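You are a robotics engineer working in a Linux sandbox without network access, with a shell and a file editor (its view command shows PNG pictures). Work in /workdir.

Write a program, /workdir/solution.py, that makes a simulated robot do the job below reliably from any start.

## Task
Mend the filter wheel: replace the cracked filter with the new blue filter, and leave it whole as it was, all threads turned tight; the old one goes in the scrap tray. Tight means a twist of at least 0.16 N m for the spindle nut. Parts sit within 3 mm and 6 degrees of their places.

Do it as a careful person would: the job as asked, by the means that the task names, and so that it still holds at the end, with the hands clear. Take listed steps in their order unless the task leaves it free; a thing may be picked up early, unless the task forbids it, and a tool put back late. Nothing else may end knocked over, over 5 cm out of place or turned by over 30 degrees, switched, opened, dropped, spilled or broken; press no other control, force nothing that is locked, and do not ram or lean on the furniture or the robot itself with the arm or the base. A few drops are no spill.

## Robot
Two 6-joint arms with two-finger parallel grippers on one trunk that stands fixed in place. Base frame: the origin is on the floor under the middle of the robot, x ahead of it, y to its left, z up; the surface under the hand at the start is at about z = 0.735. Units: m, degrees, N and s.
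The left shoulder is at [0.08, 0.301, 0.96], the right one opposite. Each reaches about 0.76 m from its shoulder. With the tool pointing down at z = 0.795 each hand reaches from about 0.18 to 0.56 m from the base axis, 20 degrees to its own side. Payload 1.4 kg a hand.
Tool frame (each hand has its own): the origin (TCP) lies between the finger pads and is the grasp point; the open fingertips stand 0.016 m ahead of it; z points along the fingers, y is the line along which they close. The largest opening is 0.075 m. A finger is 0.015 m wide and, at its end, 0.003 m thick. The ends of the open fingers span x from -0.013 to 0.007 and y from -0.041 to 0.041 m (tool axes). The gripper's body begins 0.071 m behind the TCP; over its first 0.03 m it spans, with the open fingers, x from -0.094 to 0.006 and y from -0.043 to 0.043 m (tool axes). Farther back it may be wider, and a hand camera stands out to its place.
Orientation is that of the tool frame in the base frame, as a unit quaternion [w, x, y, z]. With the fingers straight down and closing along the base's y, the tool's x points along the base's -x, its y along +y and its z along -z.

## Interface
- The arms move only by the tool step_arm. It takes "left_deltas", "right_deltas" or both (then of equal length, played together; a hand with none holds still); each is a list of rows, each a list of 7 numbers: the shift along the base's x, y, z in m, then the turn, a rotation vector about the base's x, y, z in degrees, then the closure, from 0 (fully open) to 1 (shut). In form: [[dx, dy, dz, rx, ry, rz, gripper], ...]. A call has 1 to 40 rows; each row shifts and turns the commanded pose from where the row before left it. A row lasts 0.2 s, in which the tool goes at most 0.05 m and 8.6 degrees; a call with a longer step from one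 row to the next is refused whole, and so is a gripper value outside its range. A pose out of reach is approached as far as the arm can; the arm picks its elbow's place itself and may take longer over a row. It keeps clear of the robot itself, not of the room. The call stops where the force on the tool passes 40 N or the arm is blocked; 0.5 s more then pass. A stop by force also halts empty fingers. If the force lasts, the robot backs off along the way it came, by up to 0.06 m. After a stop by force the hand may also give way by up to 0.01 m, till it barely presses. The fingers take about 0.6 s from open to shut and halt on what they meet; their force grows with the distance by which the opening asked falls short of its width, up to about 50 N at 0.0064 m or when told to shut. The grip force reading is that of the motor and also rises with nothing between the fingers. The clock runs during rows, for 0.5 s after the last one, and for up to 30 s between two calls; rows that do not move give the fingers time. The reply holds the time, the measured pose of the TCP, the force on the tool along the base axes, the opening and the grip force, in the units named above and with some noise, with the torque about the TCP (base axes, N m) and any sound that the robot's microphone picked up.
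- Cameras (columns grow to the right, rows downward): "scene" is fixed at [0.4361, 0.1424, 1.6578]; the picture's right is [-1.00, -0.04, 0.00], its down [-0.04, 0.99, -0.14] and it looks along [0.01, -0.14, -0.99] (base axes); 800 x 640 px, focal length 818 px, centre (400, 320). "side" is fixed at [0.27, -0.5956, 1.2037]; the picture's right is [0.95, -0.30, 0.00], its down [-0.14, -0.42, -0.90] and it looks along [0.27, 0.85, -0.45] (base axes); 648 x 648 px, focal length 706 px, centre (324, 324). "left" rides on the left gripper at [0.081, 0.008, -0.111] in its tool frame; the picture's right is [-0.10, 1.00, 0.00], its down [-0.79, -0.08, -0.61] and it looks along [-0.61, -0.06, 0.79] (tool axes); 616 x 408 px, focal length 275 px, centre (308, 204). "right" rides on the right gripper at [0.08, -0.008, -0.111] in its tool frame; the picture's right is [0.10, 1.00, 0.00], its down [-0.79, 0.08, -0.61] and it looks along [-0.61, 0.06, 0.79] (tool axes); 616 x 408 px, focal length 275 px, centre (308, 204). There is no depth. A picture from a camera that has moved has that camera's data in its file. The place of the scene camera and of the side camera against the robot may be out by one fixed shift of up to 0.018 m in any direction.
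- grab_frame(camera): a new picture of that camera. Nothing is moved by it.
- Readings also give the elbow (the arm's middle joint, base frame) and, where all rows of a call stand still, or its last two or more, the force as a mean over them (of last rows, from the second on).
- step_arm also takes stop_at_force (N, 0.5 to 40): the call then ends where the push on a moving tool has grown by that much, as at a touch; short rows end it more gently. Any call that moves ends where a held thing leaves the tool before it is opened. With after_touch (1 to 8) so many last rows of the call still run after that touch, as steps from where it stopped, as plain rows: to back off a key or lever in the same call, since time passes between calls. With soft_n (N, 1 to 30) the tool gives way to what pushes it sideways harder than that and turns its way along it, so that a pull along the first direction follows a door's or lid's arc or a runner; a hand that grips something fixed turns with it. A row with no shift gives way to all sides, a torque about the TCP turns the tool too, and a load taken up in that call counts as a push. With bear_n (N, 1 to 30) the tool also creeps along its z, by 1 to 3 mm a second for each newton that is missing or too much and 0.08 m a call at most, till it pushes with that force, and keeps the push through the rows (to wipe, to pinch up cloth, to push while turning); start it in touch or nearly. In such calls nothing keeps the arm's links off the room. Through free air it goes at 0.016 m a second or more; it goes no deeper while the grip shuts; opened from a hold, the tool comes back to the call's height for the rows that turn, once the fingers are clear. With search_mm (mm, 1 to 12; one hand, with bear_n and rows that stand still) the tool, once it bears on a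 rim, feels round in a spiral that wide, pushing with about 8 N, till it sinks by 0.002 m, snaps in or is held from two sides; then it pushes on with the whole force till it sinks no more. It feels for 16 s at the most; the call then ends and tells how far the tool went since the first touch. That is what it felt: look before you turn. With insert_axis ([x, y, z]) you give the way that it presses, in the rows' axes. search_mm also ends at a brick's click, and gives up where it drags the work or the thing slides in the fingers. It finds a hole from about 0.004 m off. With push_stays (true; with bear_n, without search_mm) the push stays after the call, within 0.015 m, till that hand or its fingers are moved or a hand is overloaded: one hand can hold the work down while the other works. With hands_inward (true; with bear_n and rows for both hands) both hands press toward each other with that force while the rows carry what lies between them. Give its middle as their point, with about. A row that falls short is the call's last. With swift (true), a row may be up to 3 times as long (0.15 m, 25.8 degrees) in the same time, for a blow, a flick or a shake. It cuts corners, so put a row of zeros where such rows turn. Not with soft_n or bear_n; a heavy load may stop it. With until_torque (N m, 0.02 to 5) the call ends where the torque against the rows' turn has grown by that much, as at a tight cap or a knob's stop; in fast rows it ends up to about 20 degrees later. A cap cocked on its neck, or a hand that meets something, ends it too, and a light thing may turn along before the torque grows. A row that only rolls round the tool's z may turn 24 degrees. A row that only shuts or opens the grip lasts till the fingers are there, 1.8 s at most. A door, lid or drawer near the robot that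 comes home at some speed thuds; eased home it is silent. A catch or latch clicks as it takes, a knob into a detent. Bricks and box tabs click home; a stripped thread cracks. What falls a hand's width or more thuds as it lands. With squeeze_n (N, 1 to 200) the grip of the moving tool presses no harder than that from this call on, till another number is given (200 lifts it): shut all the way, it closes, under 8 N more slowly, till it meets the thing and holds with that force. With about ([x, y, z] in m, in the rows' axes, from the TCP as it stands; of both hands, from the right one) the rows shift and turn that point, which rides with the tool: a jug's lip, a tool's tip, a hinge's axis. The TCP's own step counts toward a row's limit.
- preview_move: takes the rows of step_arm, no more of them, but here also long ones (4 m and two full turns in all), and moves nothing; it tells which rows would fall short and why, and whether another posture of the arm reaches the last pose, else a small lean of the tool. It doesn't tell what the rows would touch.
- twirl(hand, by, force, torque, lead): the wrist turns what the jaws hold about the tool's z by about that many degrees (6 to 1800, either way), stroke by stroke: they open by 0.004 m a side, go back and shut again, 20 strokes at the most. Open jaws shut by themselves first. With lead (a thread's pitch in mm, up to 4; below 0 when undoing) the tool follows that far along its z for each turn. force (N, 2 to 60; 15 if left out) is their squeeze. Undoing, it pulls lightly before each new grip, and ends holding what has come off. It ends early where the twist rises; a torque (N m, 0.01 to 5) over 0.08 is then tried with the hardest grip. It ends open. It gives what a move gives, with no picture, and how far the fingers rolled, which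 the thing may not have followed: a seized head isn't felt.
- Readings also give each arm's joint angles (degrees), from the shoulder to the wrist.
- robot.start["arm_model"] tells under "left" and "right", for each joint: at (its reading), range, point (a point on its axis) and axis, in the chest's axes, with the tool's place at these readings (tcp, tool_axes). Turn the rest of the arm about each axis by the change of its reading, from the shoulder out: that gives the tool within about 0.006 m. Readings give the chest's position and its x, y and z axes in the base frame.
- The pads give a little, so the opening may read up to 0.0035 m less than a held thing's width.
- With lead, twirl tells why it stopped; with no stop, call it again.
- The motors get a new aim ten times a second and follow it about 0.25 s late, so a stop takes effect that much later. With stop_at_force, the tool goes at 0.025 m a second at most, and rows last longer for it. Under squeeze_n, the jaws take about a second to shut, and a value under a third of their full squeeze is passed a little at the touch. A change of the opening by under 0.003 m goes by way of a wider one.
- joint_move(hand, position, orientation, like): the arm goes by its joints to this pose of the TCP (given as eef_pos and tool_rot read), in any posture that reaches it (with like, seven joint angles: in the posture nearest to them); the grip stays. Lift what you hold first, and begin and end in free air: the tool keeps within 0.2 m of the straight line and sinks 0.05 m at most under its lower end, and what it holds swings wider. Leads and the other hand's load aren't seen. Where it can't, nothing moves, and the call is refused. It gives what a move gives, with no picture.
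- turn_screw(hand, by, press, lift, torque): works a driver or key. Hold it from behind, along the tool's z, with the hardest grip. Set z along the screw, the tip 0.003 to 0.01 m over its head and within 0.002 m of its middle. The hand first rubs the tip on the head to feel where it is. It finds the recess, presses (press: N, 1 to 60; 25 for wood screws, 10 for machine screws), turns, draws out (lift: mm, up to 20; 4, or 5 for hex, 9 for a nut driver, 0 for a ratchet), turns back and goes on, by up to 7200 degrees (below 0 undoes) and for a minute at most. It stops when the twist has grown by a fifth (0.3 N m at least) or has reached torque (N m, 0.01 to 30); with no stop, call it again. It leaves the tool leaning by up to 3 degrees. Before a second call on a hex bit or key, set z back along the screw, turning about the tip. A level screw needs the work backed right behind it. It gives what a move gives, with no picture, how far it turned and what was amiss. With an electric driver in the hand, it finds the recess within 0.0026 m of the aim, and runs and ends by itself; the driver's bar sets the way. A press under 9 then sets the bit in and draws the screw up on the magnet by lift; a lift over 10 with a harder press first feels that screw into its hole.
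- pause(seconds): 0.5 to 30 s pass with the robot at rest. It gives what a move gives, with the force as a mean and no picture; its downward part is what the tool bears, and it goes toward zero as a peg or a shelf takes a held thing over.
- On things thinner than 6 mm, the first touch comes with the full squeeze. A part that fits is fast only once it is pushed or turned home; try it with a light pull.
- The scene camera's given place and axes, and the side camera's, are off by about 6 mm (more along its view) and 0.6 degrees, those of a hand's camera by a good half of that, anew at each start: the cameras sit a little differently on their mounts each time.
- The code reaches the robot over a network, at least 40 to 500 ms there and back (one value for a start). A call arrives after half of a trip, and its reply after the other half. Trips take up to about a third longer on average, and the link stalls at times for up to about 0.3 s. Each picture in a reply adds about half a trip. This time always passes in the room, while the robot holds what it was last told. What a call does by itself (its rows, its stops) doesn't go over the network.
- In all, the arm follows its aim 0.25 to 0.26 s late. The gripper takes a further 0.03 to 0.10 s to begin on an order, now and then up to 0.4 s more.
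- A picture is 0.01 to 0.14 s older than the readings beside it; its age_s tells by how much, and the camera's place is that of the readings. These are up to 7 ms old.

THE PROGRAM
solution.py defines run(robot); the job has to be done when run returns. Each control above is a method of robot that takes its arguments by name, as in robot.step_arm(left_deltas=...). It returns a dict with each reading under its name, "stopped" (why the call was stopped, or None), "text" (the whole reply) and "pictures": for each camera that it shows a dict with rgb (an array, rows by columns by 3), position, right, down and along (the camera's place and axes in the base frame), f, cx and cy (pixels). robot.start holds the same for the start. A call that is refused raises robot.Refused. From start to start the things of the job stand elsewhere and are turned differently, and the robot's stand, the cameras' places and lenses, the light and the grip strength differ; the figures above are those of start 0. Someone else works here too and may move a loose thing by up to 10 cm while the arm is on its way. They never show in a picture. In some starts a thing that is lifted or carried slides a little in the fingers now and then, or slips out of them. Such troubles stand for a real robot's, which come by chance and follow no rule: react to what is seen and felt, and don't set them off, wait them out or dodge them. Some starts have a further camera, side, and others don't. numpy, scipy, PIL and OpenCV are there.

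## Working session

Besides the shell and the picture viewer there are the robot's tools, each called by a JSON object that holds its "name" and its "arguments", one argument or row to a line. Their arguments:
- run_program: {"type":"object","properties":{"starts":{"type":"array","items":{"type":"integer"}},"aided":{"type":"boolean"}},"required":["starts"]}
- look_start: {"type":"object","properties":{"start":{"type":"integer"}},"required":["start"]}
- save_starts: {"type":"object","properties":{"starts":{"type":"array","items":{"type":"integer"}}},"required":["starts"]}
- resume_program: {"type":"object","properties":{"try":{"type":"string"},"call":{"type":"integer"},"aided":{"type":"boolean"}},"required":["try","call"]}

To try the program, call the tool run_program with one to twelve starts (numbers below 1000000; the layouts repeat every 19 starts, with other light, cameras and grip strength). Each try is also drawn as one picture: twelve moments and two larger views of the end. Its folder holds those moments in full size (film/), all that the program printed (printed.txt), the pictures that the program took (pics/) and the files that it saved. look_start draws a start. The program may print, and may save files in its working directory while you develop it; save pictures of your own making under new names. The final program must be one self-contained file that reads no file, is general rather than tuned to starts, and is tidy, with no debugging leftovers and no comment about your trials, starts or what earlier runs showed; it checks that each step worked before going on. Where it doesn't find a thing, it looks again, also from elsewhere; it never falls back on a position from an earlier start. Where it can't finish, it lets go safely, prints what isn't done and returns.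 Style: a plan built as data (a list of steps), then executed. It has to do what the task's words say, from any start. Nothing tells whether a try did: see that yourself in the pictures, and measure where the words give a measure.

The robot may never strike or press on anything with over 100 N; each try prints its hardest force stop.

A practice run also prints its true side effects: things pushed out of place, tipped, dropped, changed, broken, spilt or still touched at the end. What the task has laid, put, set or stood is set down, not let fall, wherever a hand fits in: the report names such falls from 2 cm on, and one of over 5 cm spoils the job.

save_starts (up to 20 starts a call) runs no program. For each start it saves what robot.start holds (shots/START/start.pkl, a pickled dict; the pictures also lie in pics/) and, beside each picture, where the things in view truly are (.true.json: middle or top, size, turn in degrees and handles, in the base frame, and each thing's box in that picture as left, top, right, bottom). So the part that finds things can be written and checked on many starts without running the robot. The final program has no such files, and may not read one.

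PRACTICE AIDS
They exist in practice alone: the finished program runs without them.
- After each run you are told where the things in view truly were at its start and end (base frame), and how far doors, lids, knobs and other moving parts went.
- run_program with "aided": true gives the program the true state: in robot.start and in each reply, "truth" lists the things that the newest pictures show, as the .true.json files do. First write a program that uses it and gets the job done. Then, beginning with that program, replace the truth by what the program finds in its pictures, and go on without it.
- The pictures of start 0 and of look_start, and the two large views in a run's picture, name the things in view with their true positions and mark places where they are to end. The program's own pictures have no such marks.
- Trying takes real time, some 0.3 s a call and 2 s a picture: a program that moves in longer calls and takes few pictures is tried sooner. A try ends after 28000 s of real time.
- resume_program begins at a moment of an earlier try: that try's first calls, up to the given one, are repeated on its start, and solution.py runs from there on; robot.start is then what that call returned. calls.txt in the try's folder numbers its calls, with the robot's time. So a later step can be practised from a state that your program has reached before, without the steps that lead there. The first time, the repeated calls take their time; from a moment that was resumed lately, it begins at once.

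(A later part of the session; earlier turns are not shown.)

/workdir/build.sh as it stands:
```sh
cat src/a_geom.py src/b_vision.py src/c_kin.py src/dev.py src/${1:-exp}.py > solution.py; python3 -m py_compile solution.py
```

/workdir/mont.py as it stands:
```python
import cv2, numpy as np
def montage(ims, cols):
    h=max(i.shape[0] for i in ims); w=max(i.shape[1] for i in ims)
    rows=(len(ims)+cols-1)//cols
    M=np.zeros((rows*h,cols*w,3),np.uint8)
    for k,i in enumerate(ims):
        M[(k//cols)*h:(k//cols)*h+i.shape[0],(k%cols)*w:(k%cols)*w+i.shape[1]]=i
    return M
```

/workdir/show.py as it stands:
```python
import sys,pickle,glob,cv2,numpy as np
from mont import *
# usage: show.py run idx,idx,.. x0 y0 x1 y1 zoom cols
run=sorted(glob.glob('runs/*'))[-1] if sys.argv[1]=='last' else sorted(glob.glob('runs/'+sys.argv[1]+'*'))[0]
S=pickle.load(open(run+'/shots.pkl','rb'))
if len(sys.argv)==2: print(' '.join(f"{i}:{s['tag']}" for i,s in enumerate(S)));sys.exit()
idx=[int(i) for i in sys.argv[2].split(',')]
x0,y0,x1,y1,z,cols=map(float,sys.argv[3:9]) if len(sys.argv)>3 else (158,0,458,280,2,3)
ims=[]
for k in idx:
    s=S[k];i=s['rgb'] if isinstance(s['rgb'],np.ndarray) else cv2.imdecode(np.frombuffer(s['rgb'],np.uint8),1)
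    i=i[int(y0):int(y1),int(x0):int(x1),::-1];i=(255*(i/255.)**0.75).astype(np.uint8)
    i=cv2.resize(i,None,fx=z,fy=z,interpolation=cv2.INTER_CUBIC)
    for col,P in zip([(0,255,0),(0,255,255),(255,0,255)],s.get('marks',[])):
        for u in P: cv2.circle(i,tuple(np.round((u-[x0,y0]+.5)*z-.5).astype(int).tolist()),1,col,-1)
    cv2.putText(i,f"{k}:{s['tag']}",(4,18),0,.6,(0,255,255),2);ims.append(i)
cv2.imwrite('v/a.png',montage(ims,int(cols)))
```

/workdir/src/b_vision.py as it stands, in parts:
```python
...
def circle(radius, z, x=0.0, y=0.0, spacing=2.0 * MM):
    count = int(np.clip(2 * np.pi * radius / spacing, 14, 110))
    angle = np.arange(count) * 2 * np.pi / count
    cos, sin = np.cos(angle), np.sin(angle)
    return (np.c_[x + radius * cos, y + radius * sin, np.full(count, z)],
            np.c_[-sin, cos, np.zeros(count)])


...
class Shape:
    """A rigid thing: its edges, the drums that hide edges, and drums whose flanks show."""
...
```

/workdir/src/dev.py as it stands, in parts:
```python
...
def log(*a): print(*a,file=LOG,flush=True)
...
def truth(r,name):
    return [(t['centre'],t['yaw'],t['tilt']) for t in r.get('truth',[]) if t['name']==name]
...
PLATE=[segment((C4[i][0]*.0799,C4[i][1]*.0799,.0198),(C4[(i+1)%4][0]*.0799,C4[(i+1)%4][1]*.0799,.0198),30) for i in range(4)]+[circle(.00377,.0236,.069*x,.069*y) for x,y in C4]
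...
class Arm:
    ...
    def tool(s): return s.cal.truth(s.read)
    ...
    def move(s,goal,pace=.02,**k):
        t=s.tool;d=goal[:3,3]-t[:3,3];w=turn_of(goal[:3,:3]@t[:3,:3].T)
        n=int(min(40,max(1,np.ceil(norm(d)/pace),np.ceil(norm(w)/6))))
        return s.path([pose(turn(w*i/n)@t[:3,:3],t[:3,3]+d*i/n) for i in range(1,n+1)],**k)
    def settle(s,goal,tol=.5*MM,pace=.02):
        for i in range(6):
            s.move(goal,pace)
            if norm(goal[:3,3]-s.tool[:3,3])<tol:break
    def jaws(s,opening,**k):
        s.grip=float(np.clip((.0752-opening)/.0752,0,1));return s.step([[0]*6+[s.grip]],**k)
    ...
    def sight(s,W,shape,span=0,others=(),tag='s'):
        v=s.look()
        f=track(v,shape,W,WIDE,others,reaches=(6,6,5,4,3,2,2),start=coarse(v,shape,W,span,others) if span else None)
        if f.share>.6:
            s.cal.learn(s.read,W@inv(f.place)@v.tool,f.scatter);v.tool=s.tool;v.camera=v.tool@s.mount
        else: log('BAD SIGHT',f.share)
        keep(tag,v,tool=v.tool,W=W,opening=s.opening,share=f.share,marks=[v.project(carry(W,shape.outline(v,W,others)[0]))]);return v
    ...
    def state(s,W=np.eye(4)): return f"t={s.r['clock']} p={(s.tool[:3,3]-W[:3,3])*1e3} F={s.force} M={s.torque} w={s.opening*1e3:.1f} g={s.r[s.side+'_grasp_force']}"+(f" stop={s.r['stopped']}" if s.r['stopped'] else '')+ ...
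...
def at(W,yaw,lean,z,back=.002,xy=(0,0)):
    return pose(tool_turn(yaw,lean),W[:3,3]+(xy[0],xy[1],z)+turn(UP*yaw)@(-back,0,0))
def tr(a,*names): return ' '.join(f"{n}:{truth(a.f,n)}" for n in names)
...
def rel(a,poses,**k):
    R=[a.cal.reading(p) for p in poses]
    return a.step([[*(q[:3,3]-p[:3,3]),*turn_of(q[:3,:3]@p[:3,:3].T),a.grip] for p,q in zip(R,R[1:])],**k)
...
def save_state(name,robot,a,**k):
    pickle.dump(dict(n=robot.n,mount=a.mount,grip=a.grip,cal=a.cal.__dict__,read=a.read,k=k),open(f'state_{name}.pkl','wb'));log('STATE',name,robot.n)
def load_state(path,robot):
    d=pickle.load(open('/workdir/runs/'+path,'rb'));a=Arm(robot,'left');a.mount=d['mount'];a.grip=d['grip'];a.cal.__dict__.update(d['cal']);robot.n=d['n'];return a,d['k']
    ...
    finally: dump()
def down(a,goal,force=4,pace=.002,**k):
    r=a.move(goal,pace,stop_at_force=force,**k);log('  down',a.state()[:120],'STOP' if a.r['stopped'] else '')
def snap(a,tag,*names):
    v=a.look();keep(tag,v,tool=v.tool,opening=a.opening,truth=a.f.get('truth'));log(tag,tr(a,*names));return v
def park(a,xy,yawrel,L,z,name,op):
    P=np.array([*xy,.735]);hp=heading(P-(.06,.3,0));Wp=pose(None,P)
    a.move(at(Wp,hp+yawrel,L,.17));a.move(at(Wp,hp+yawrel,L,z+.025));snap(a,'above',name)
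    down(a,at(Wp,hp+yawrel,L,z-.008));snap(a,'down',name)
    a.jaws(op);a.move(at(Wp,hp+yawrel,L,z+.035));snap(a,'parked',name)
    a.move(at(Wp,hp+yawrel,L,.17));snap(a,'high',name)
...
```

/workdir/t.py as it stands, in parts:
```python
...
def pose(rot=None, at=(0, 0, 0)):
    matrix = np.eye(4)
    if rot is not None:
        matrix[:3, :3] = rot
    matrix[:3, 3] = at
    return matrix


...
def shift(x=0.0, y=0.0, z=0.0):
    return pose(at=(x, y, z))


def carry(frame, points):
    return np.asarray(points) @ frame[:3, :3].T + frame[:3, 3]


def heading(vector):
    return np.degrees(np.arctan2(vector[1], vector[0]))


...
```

View /workdir/v/a.png

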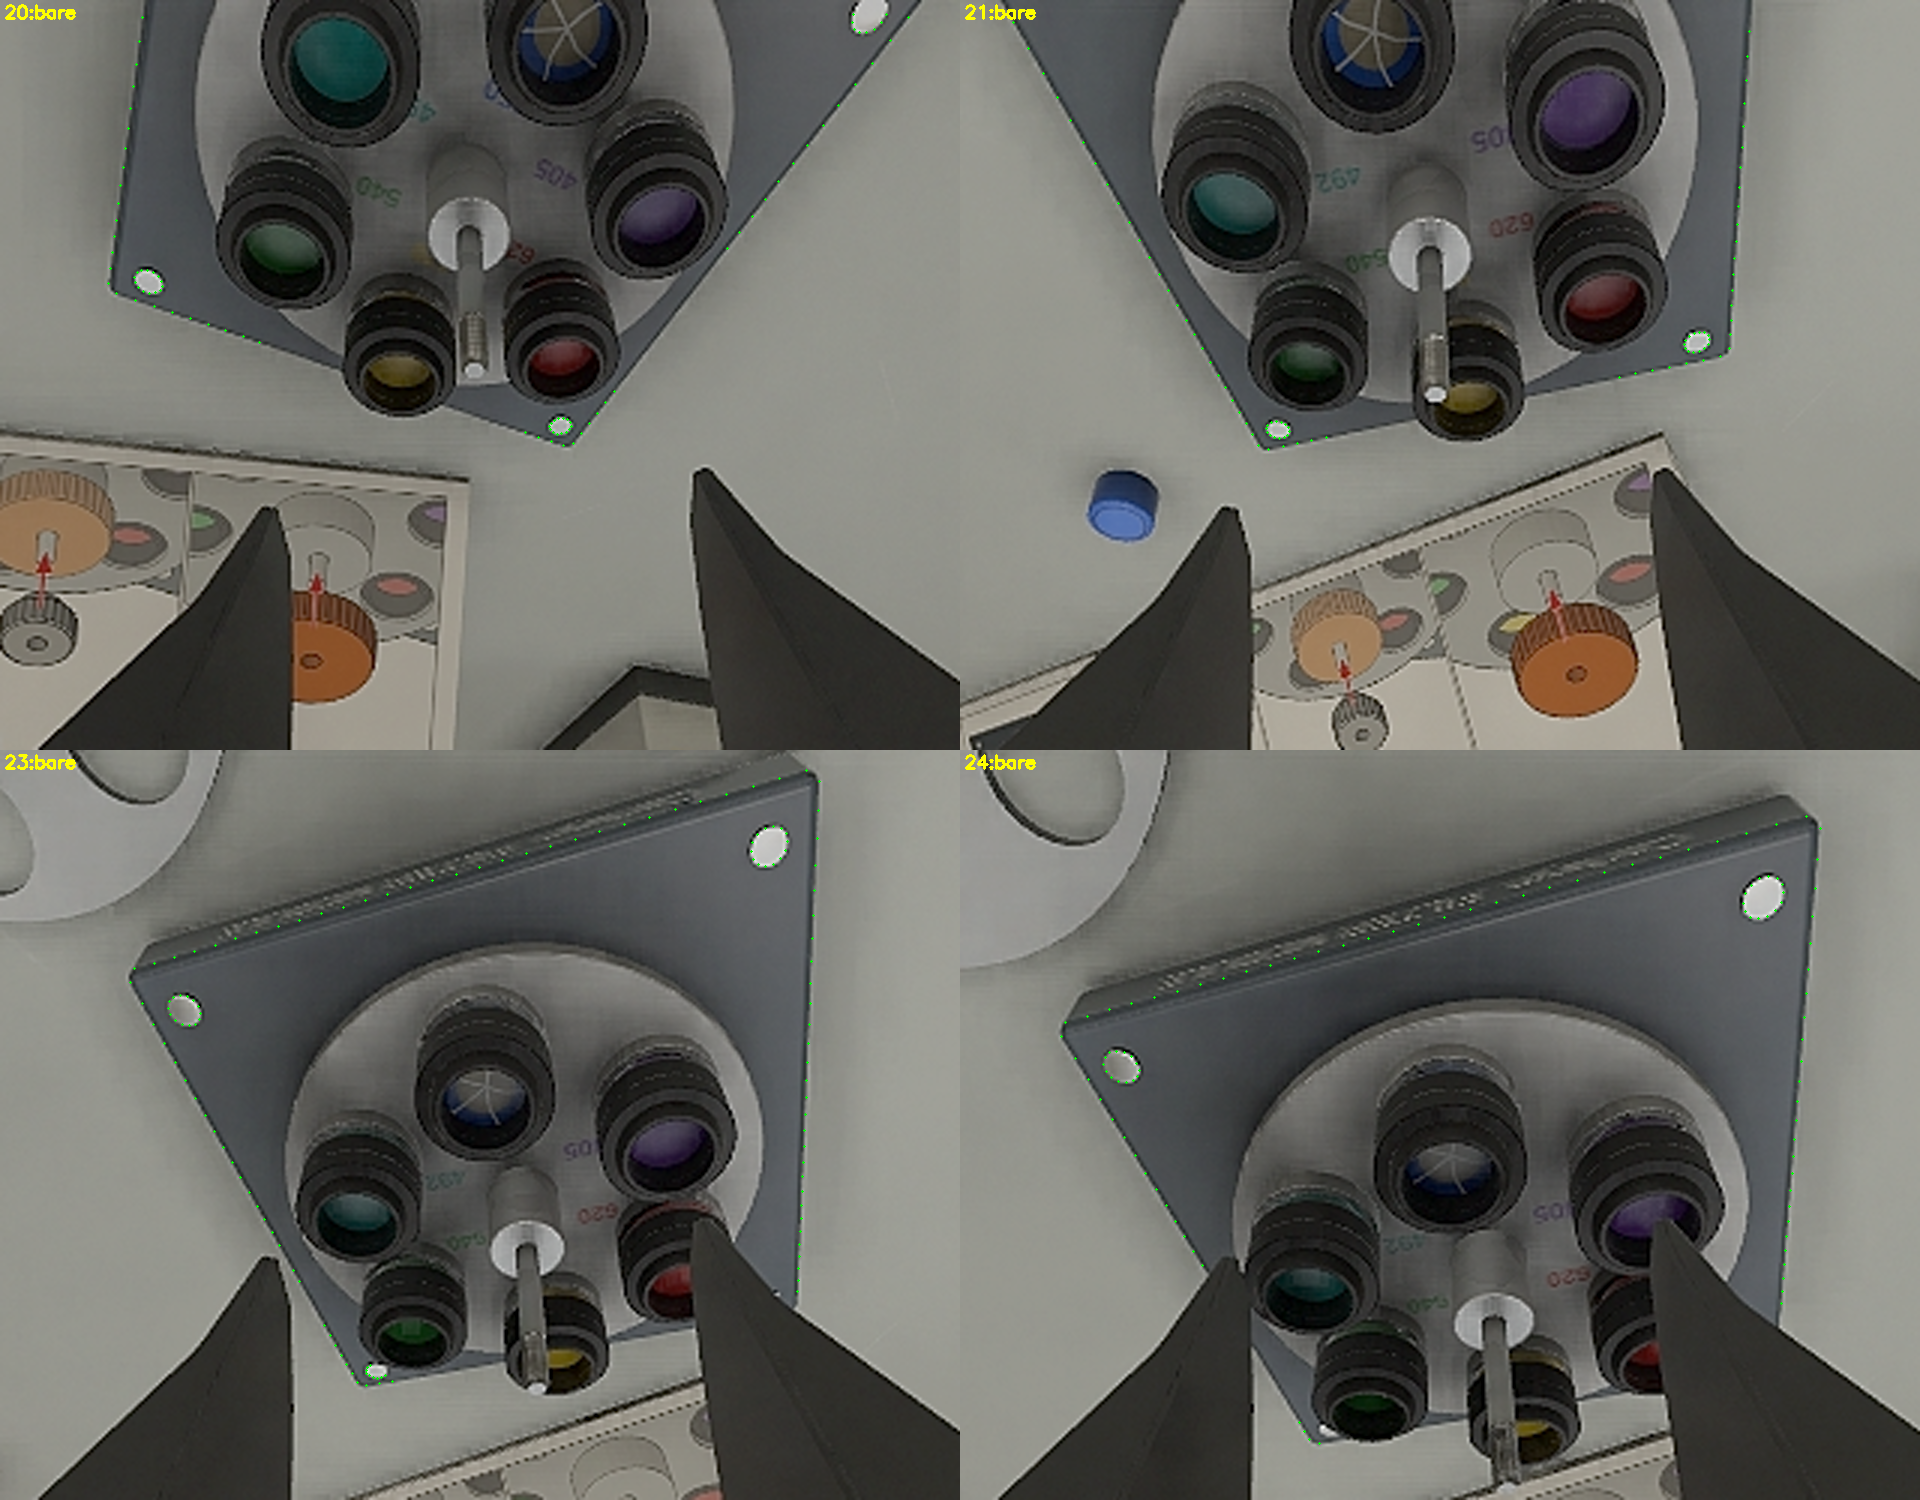

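```bash
cd /workdir && python3 - <<'EOF'
s=open('src/dev.py').read()
old=s[s.index('def down('):s.index('def snap(')]
new='''def down(a,goal,force=4,pace=.002,slack=.011,**k):
    for i in range(5):
        r=a.move(goal,pace,stop_at_force=force,**k);log('  down',a.state()[:110],'STOP' if a.r['stopped'] else '')
        if a.tool[2,3]-goal[2,3]<slack:break
'''
s=s.replace(old,new)
s+='''SLOTS=[(.045*np.cos(a),.045*np.sin(a)) for a in np.radians(270+60*np.arange(6))]
BARE=Shape(PLATE+[circle(.064,.032)],[(0,0,.064,.026,.032),(0,0,.01,.03,.056)]+[(x,y,.017,.032,.06) for x,y in SLOTS])
def pt(W,x,y): return pose(None,carry(W,(x,y,0)))
'''
open('src/dev.py','w').write(s)
EOF
cat > src/exp.py <<'EOF'
def go(robot):
    a,k=load_state('010_start0/state_bare.pkl',robot);W=k['W'];h=heading(W[:3,3]-(.06,.3,0));L=10
    S=pt(W,*SLOTS[0]);yw=-4
    a.jaws(.040)
    a.settle(at(S,yw,L,.085,.001),tol=.001);a.sight(W,BARE,tag='ring')
    a.settle(at(S,yw,L,.085,.001),tol=.0007);a.sight(W,BARE,tag='ring')
    a.move(at(S,yw,L,.063,.001),.004,stop_at_force=10);a.sight(W,BARE,tag='ring');log(a.state(S))
    save_state('ring',robot,a,W=W)
    a.jaws(0,squeeze_n=15);log('grip',a.state(S));a.sight(W,BARE,tag='gripped')
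    t=a.tool
    for i in range(3):
        rel(a,[shift(z=z)@t for z in np.linspace(i*.01,(i+1)*.01,5)],stop_at_force=12);log('lift',a.state(S));a.sight(W,BARE,tag='lifted');log(tr(a,'cracked filter'),truth(a.f,'baffle ring')[0])
    save_state('ring_up',robot,a,W=W)
    a.move(at(S,yw,L,.17))
    park(a,(.31,.38),0,10,.020,'baffle ring',.05)
    a.jaws(.075)
    for y2,z in((40,.15),(-40,.12),(0,.10)):
        a.move(at(S,h+y2,18,z));a.sight(W,BARE,.01,tag='noring')
    a.jaws(.034)
    a.settle(at(S,yw,L,.085,.001),tol=.001);a.sight(W,BARE,tag='filter')
    a.settle(at(S,yw,L,.085,.001),tol=.0007);a.sight(W,BARE,tag='filter')
    a.move(at(S,yw,L,.058,.001),.004,stop_at_force=10);a.sight(W,BARE,tag='filter');log(a.state(S))
    save_state('filter',robot,a,W=W)
    a.jaws(0,squeeze_n=12);log('grip',a.state(S));a.sight(W,BARE,tag='gripped')
    t=a.tool
    for i in range(3):
        rel(a,[shift(z=z)@t for z in np.linspace(i*.012,(i+1)*.012,5)],stop_at_force=12);log('lift',a.state(S));a.sight(W,BARE,tag='lifted');log(tr(a,'cracked filter'))
    save_state('filter_up',robot,a,W=W)
    for y2,z in((0,.12),(40,.12),(-40,.12),(0,.15)):
        a.move(at(S,h+y2,18,z));a.sight(W,BARE,.01,tag='empty')
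    save_state('filter_up2',robot,a,W=W)
EOF
sh build.sh
```

```text
(no output)
```

{"name": "resume_program", "arguments": {
  "try": "runs/010_start0",
  "call": 464,
  "aided": true
}}

```text
start 0: the program ran to its end; ended at 672 s after 63 calls; force stops 0; side effects: fw cracked is still touched; picture: runs/011_start0/film.png
truly, at the start (base frame, m): filter module middle [0.49, 0.202, 0.786], turned -94.0 degrees; blue filter middle [0.583, 0.045, 0.744], turned -150.0 degrees; baffle ring middle [0.445, 0.205, 0.786], turned -94.0 degrees; teal filter middle [0.465, 0.165, 0.776], turned -94.0 degrees; baffle ring middle [0.465, 0.165, 0.786], turned -94.0 degrees; green filter middle [0.51, 0.162, 0.776], turned -94.0 degrees; baffle ring middle [0.51, 0.162, 0.786], turned -94.0 degrees; yellow filter middle [0.535, 0.199, 0.776], turned -94.0 degrees; baffle ring middle [0.535, 0.199, 0.786], turned -94.0 degrees; red filter middle [0.515, 0.239, 0.776], turned -94.0 degrees; baffle ring middle [0.515, 0.239, 0.786], turned -94.0 degrees; purple filter middle [0.47, 0.242, 0.776], turned -94.0 degrees; baffle ring middle [0.47, 0.242, 0.786], turned -94.0 degrees; wheel cover middle [0.49, 0.202, 0.801], turned -94.0 degrees; belt pulley middle [0.49, 0.202, 0.818], turned -94.0 degrees; spindle nut middle [0.49, 0.202, 0.834], turned -94.0 degrees
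truly, at the end (base frame, m): filter module middle [0.49, 0.202, 0.786], turned -94.0 degrees; blue filter middle [0.583, 0.045, 0.744], turned -150.0 degrees; baffle ring middle [0.308, 0.378, 0.743], turned -72.0 degrees; teal filter middle [0.465, 0.165, 0.776], turned -94.0 degrees; baffle ring middle [0.465, 0.165, 0.786], turned -94.0 degrees; green filter middle [0.51, 0.162, 0.776], turned -94.0 degrees; baffle ring middle [0.509, 0.162, 0.786], turned -94.0 degrees; baffle ring middle [0.535, 0.2, 0.786], turned -94.0 degrees; red filter middle [0.515, 0.239, 0.776], turned -94.0 degrees; baffle ring middle [0.514, 0.239, 0.786], turned -93.0 degrees; purple filter middle [0.47, 0.242, 0.776], turned -94.0 degrees; baffle ring middle [0.47, 0.242, 0.786], turned -94.0 degrees; wheel cover middle [0.329, 0.124, 0.745], turned -114.0 degrees; belt pulley middle [0.398, 0.388, 0.742], turned -66.0 degrees; spindle nut middle [0.36, 0.331, 0.744], turned 170.0 degrees; cracked filter middle [0.446, 0.206, 0.864], turned -103.0 degrees
```

```bash
cd /workdir && cut -c1-150 runs/011_start0/log.txt | grep -v "baffle ring:"; python3 show.py 011; python3 show.py 011 2,3,5,9,12,13,16,19,20,21,22,23 208 40 408 250 2.4 4
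```

```text
BAD SIGHT 0.4880952380952381
BAD SIGHT 0.4556213017751479
BAD SIGHT 0.5246913580246914
t=611.2 p=[-1.62  0.16 63.2 ] F=[2.  0.4 1. ] M=[ 0.    0.08 -0.03] w=39.8 g=0.1
STATE ring 475
grip t=612.9 p=[-1.88 -0.93 62.77] F=[-1.1  0.2 -0.8] M=[0.01 0.01 0.01] w=31.0 g=14.3
BAD SIGHT 0.558282208588957
lift t=614.7 p=[-1.83 -1.32 73.56] F=[ 0.2 -1.1 -1.6] M=[-0.03 -0.06 -0.01] w=31.0 g=13.6
BAD SIGHT 0.5329341317365269
cracked filter:[([0.445, 0.204, 0.776], -94.0, 0)] ([0.445, 0.204, 0.796], -94.0, 0)
lift t=616.4 p=[-1.67 -0.4  82.96] F=[ 1.3  0.2 -1.8] M=[-0.04 -0.05 -0.01] w=31.0 g=14.8
BAD SIGHT 0.5672514619883041
cracked filter:[([0.445, 0.204, 0.776], -94.0, 0)] ([0.445, 0.204, 0.806], -94.0, 0)
lift t=618.2 p=[-0.92 -0.49 92.04] F=[-3.9  0.9 -2.4] M=[-0.03 -0.03  0.04] w=31.0 g=14.1
BAD SIGHT 0.55
cracked filter:[([0.445, 0.204, 0.776], -94.0, 0)] ([0.446, 0.204, 0.816], -94.0, 0)
STATE ring_up 483
  down t=629.0 p=[307.24 379.31 755.55] F=[1.9 0.7 0.5] M=[-0.01  0.04  0.01] w=31.0 g=14.3 stop=stopped in row 15 (l STOP
BAD SIGHT 0.5842696629213483
BAD SIGHT 0.5574712643678161
BAD SIGHT 0.5747126436781609
BAD SIGHT 0.5403726708074534
t=654.8 p=[-1.06  0.22 58.97] F=[-1.4 -0.1  1.4] M=[ 0.06  0.06 -0.01] w=34.4 g=0.1
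STATE filter 511
grip t=656.6 p=[-1.23 -1.19 58.72] F=[1.7 0.1 1.4] M=[ 0.05  0.   -0.01] w=24.0 g=8.3
BAD SIGHT 0.5949367088607594
lift t=658.3 p=[-1.52 -1.08 68.83] F=[ 0.   0.4 -1.2] M=[ 0.02 -0.04  0.02] w=24.0 g=8.0
BAD SIGHT 0.5975609756097561
cracked filter:[([0.445, 0.206, 0.786], -93.0, 2)]
lift t=660.0 p=[-0.65 -1.91 81.22] F=[ 0.4  0.1 -2. ] M=[ 0.   -0.01 -0.01] w=24.0 g=7.8
BAD SIGHT 0.5632183908045977
cracked filter:[([0.445, 0.205, 0.798], -93.0, 2)]
lift t=661.7 p=[-1.34 -0.76 91.72] F=[ 0.   0.9 -0.9] M=[ 0.02  0.03 -0.04] w=24.0 g=8.3
BAD SIGHT 0.5494505494505495
cracked filter:[([0.445, 0.206, 0.808], -93.0, 2)]
STATE filter_up 519
BAD SIGHT 0.5858585858585859
STATE filter_up2 527
0:ring 1:ring 2:ring 3:gripped 4:lifted 5:lifted 6:lifted 7:above 8:down 9:parked 10:high 11:noring 12:noring 13:noring 14:filter 15:filter 16:filter 17:gripped 18:lifted 19:lifted 20:lifted 21:empty 22:empty 23:empty 24:empty
```

View /workdir/v/a.png

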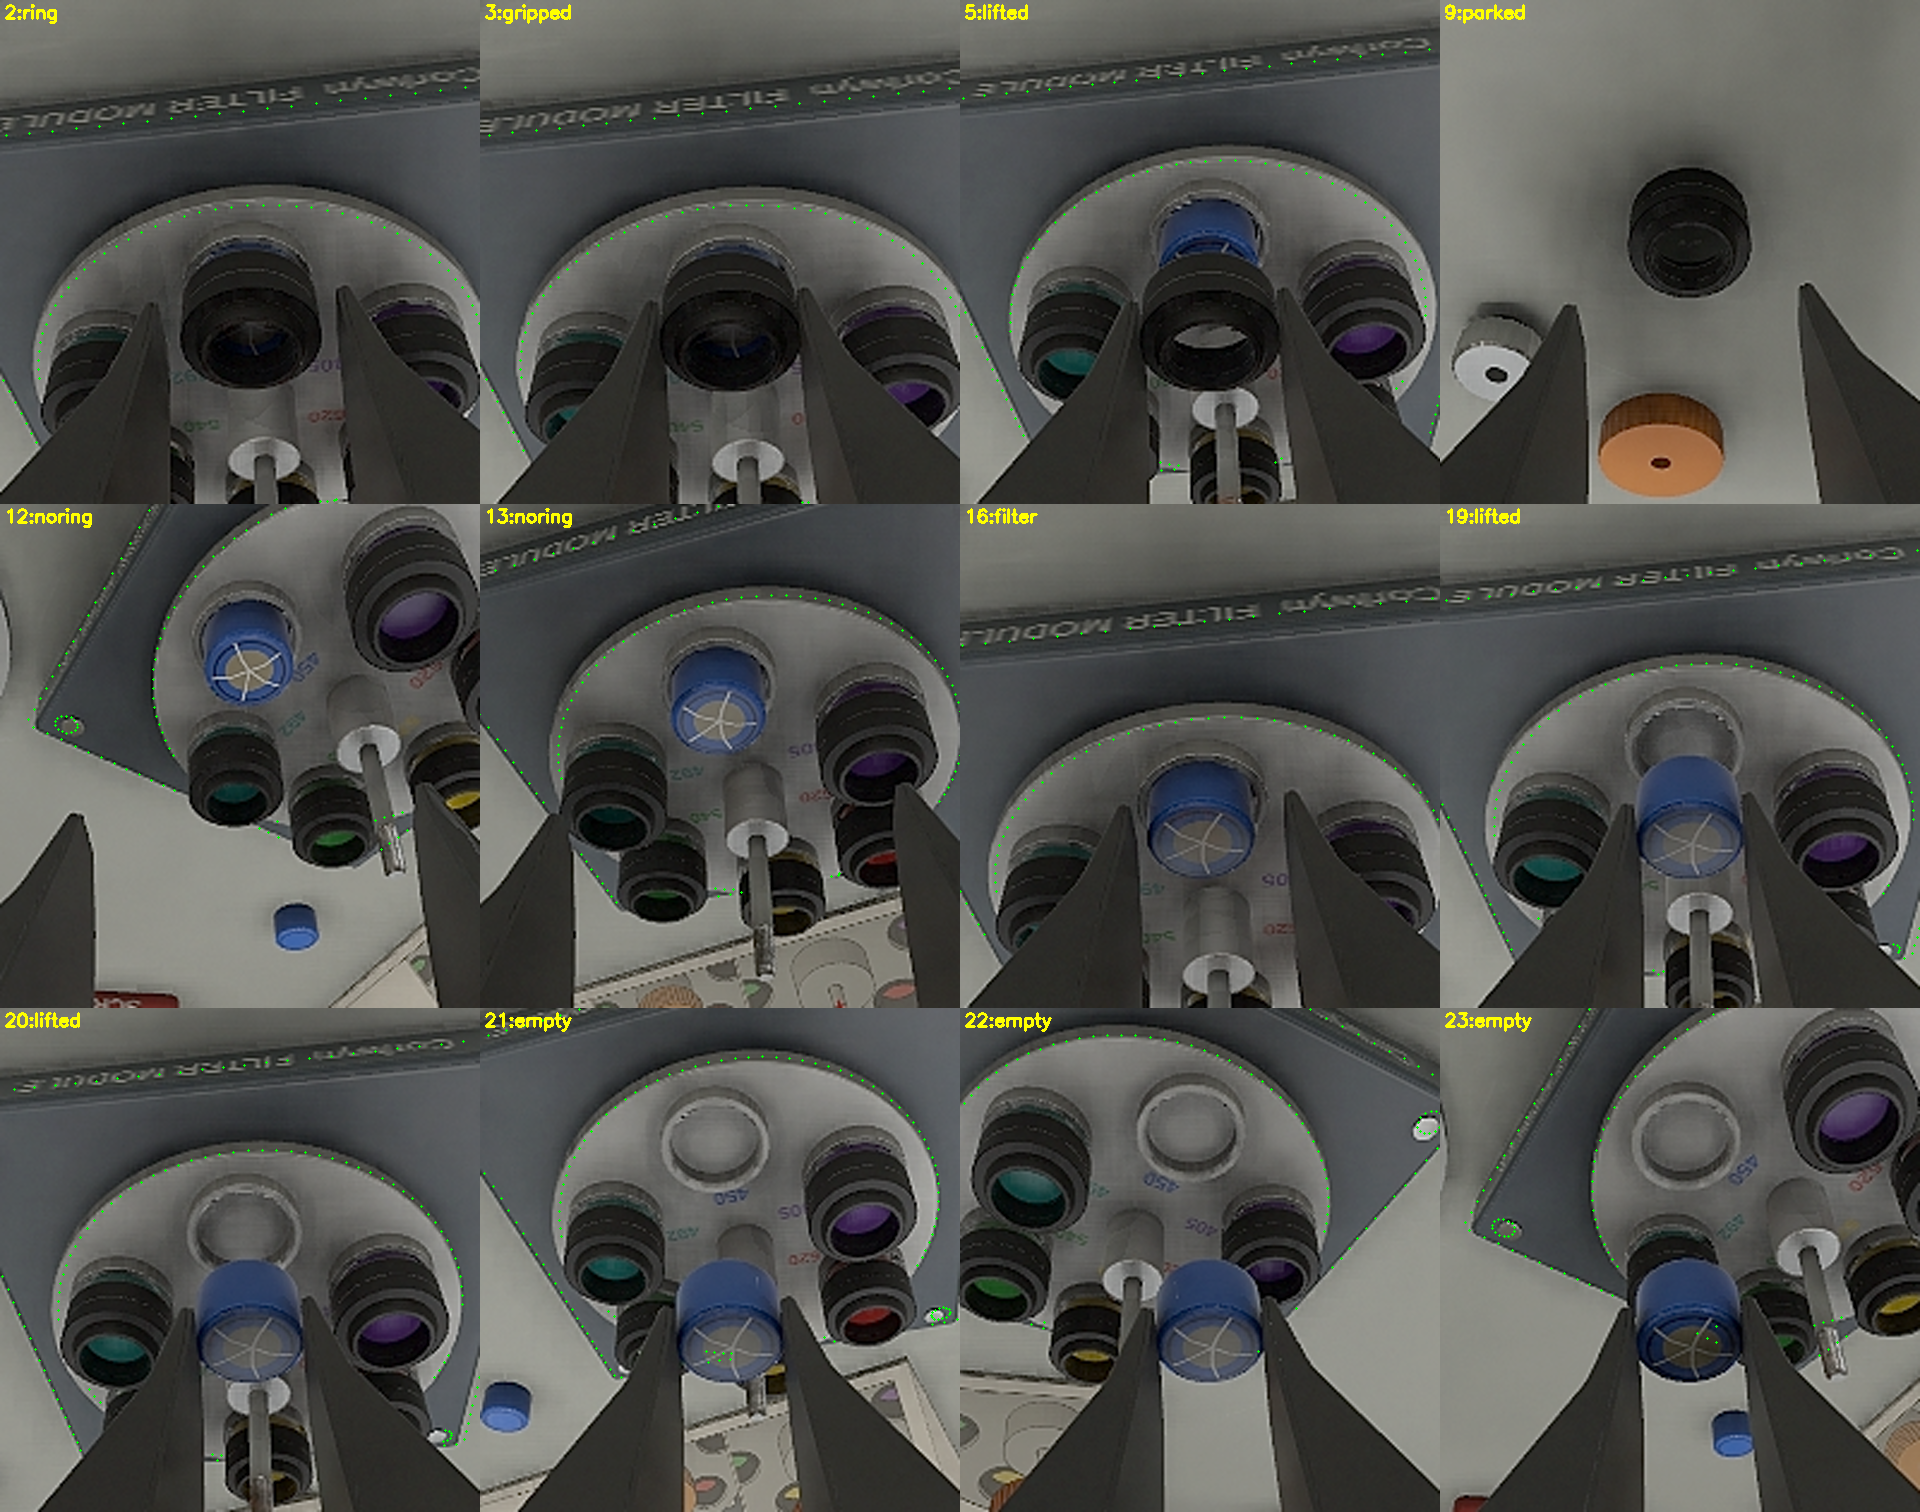

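```bash
cd /workdir && cat > z.py <<'EOF'
import pickle,glob,cv2,numpy as np,sys
from mont import *
def S(run): return pickle.load(open(sorted(glob.glob('runs/'+run+'*'))[0]+'/shots.pkl','rb'))
ims=[]
for run,k,x,y in [('009',0,312,140+40),('009',2,312,140+40),('009',12,312,175),('010',17,312,175),('011',6,312,175),('011',9,312,140),('011',21,312,172),('011',21,306,96)]:
    i=S(run)[k]['rgb'][y-48:y+48,x-48:x+48,::-1];i=(255*(i/255.)**0.6).astype(np.uint8)
    ims.append(cv2.resize(i,None,fx=5,fy=5,interpolation=cv2.INTER_CUBIC))
cv2.imwrite('v/a.png',montage(ims,4))
EOF
python3 z.py
```

```text
(no output)
```

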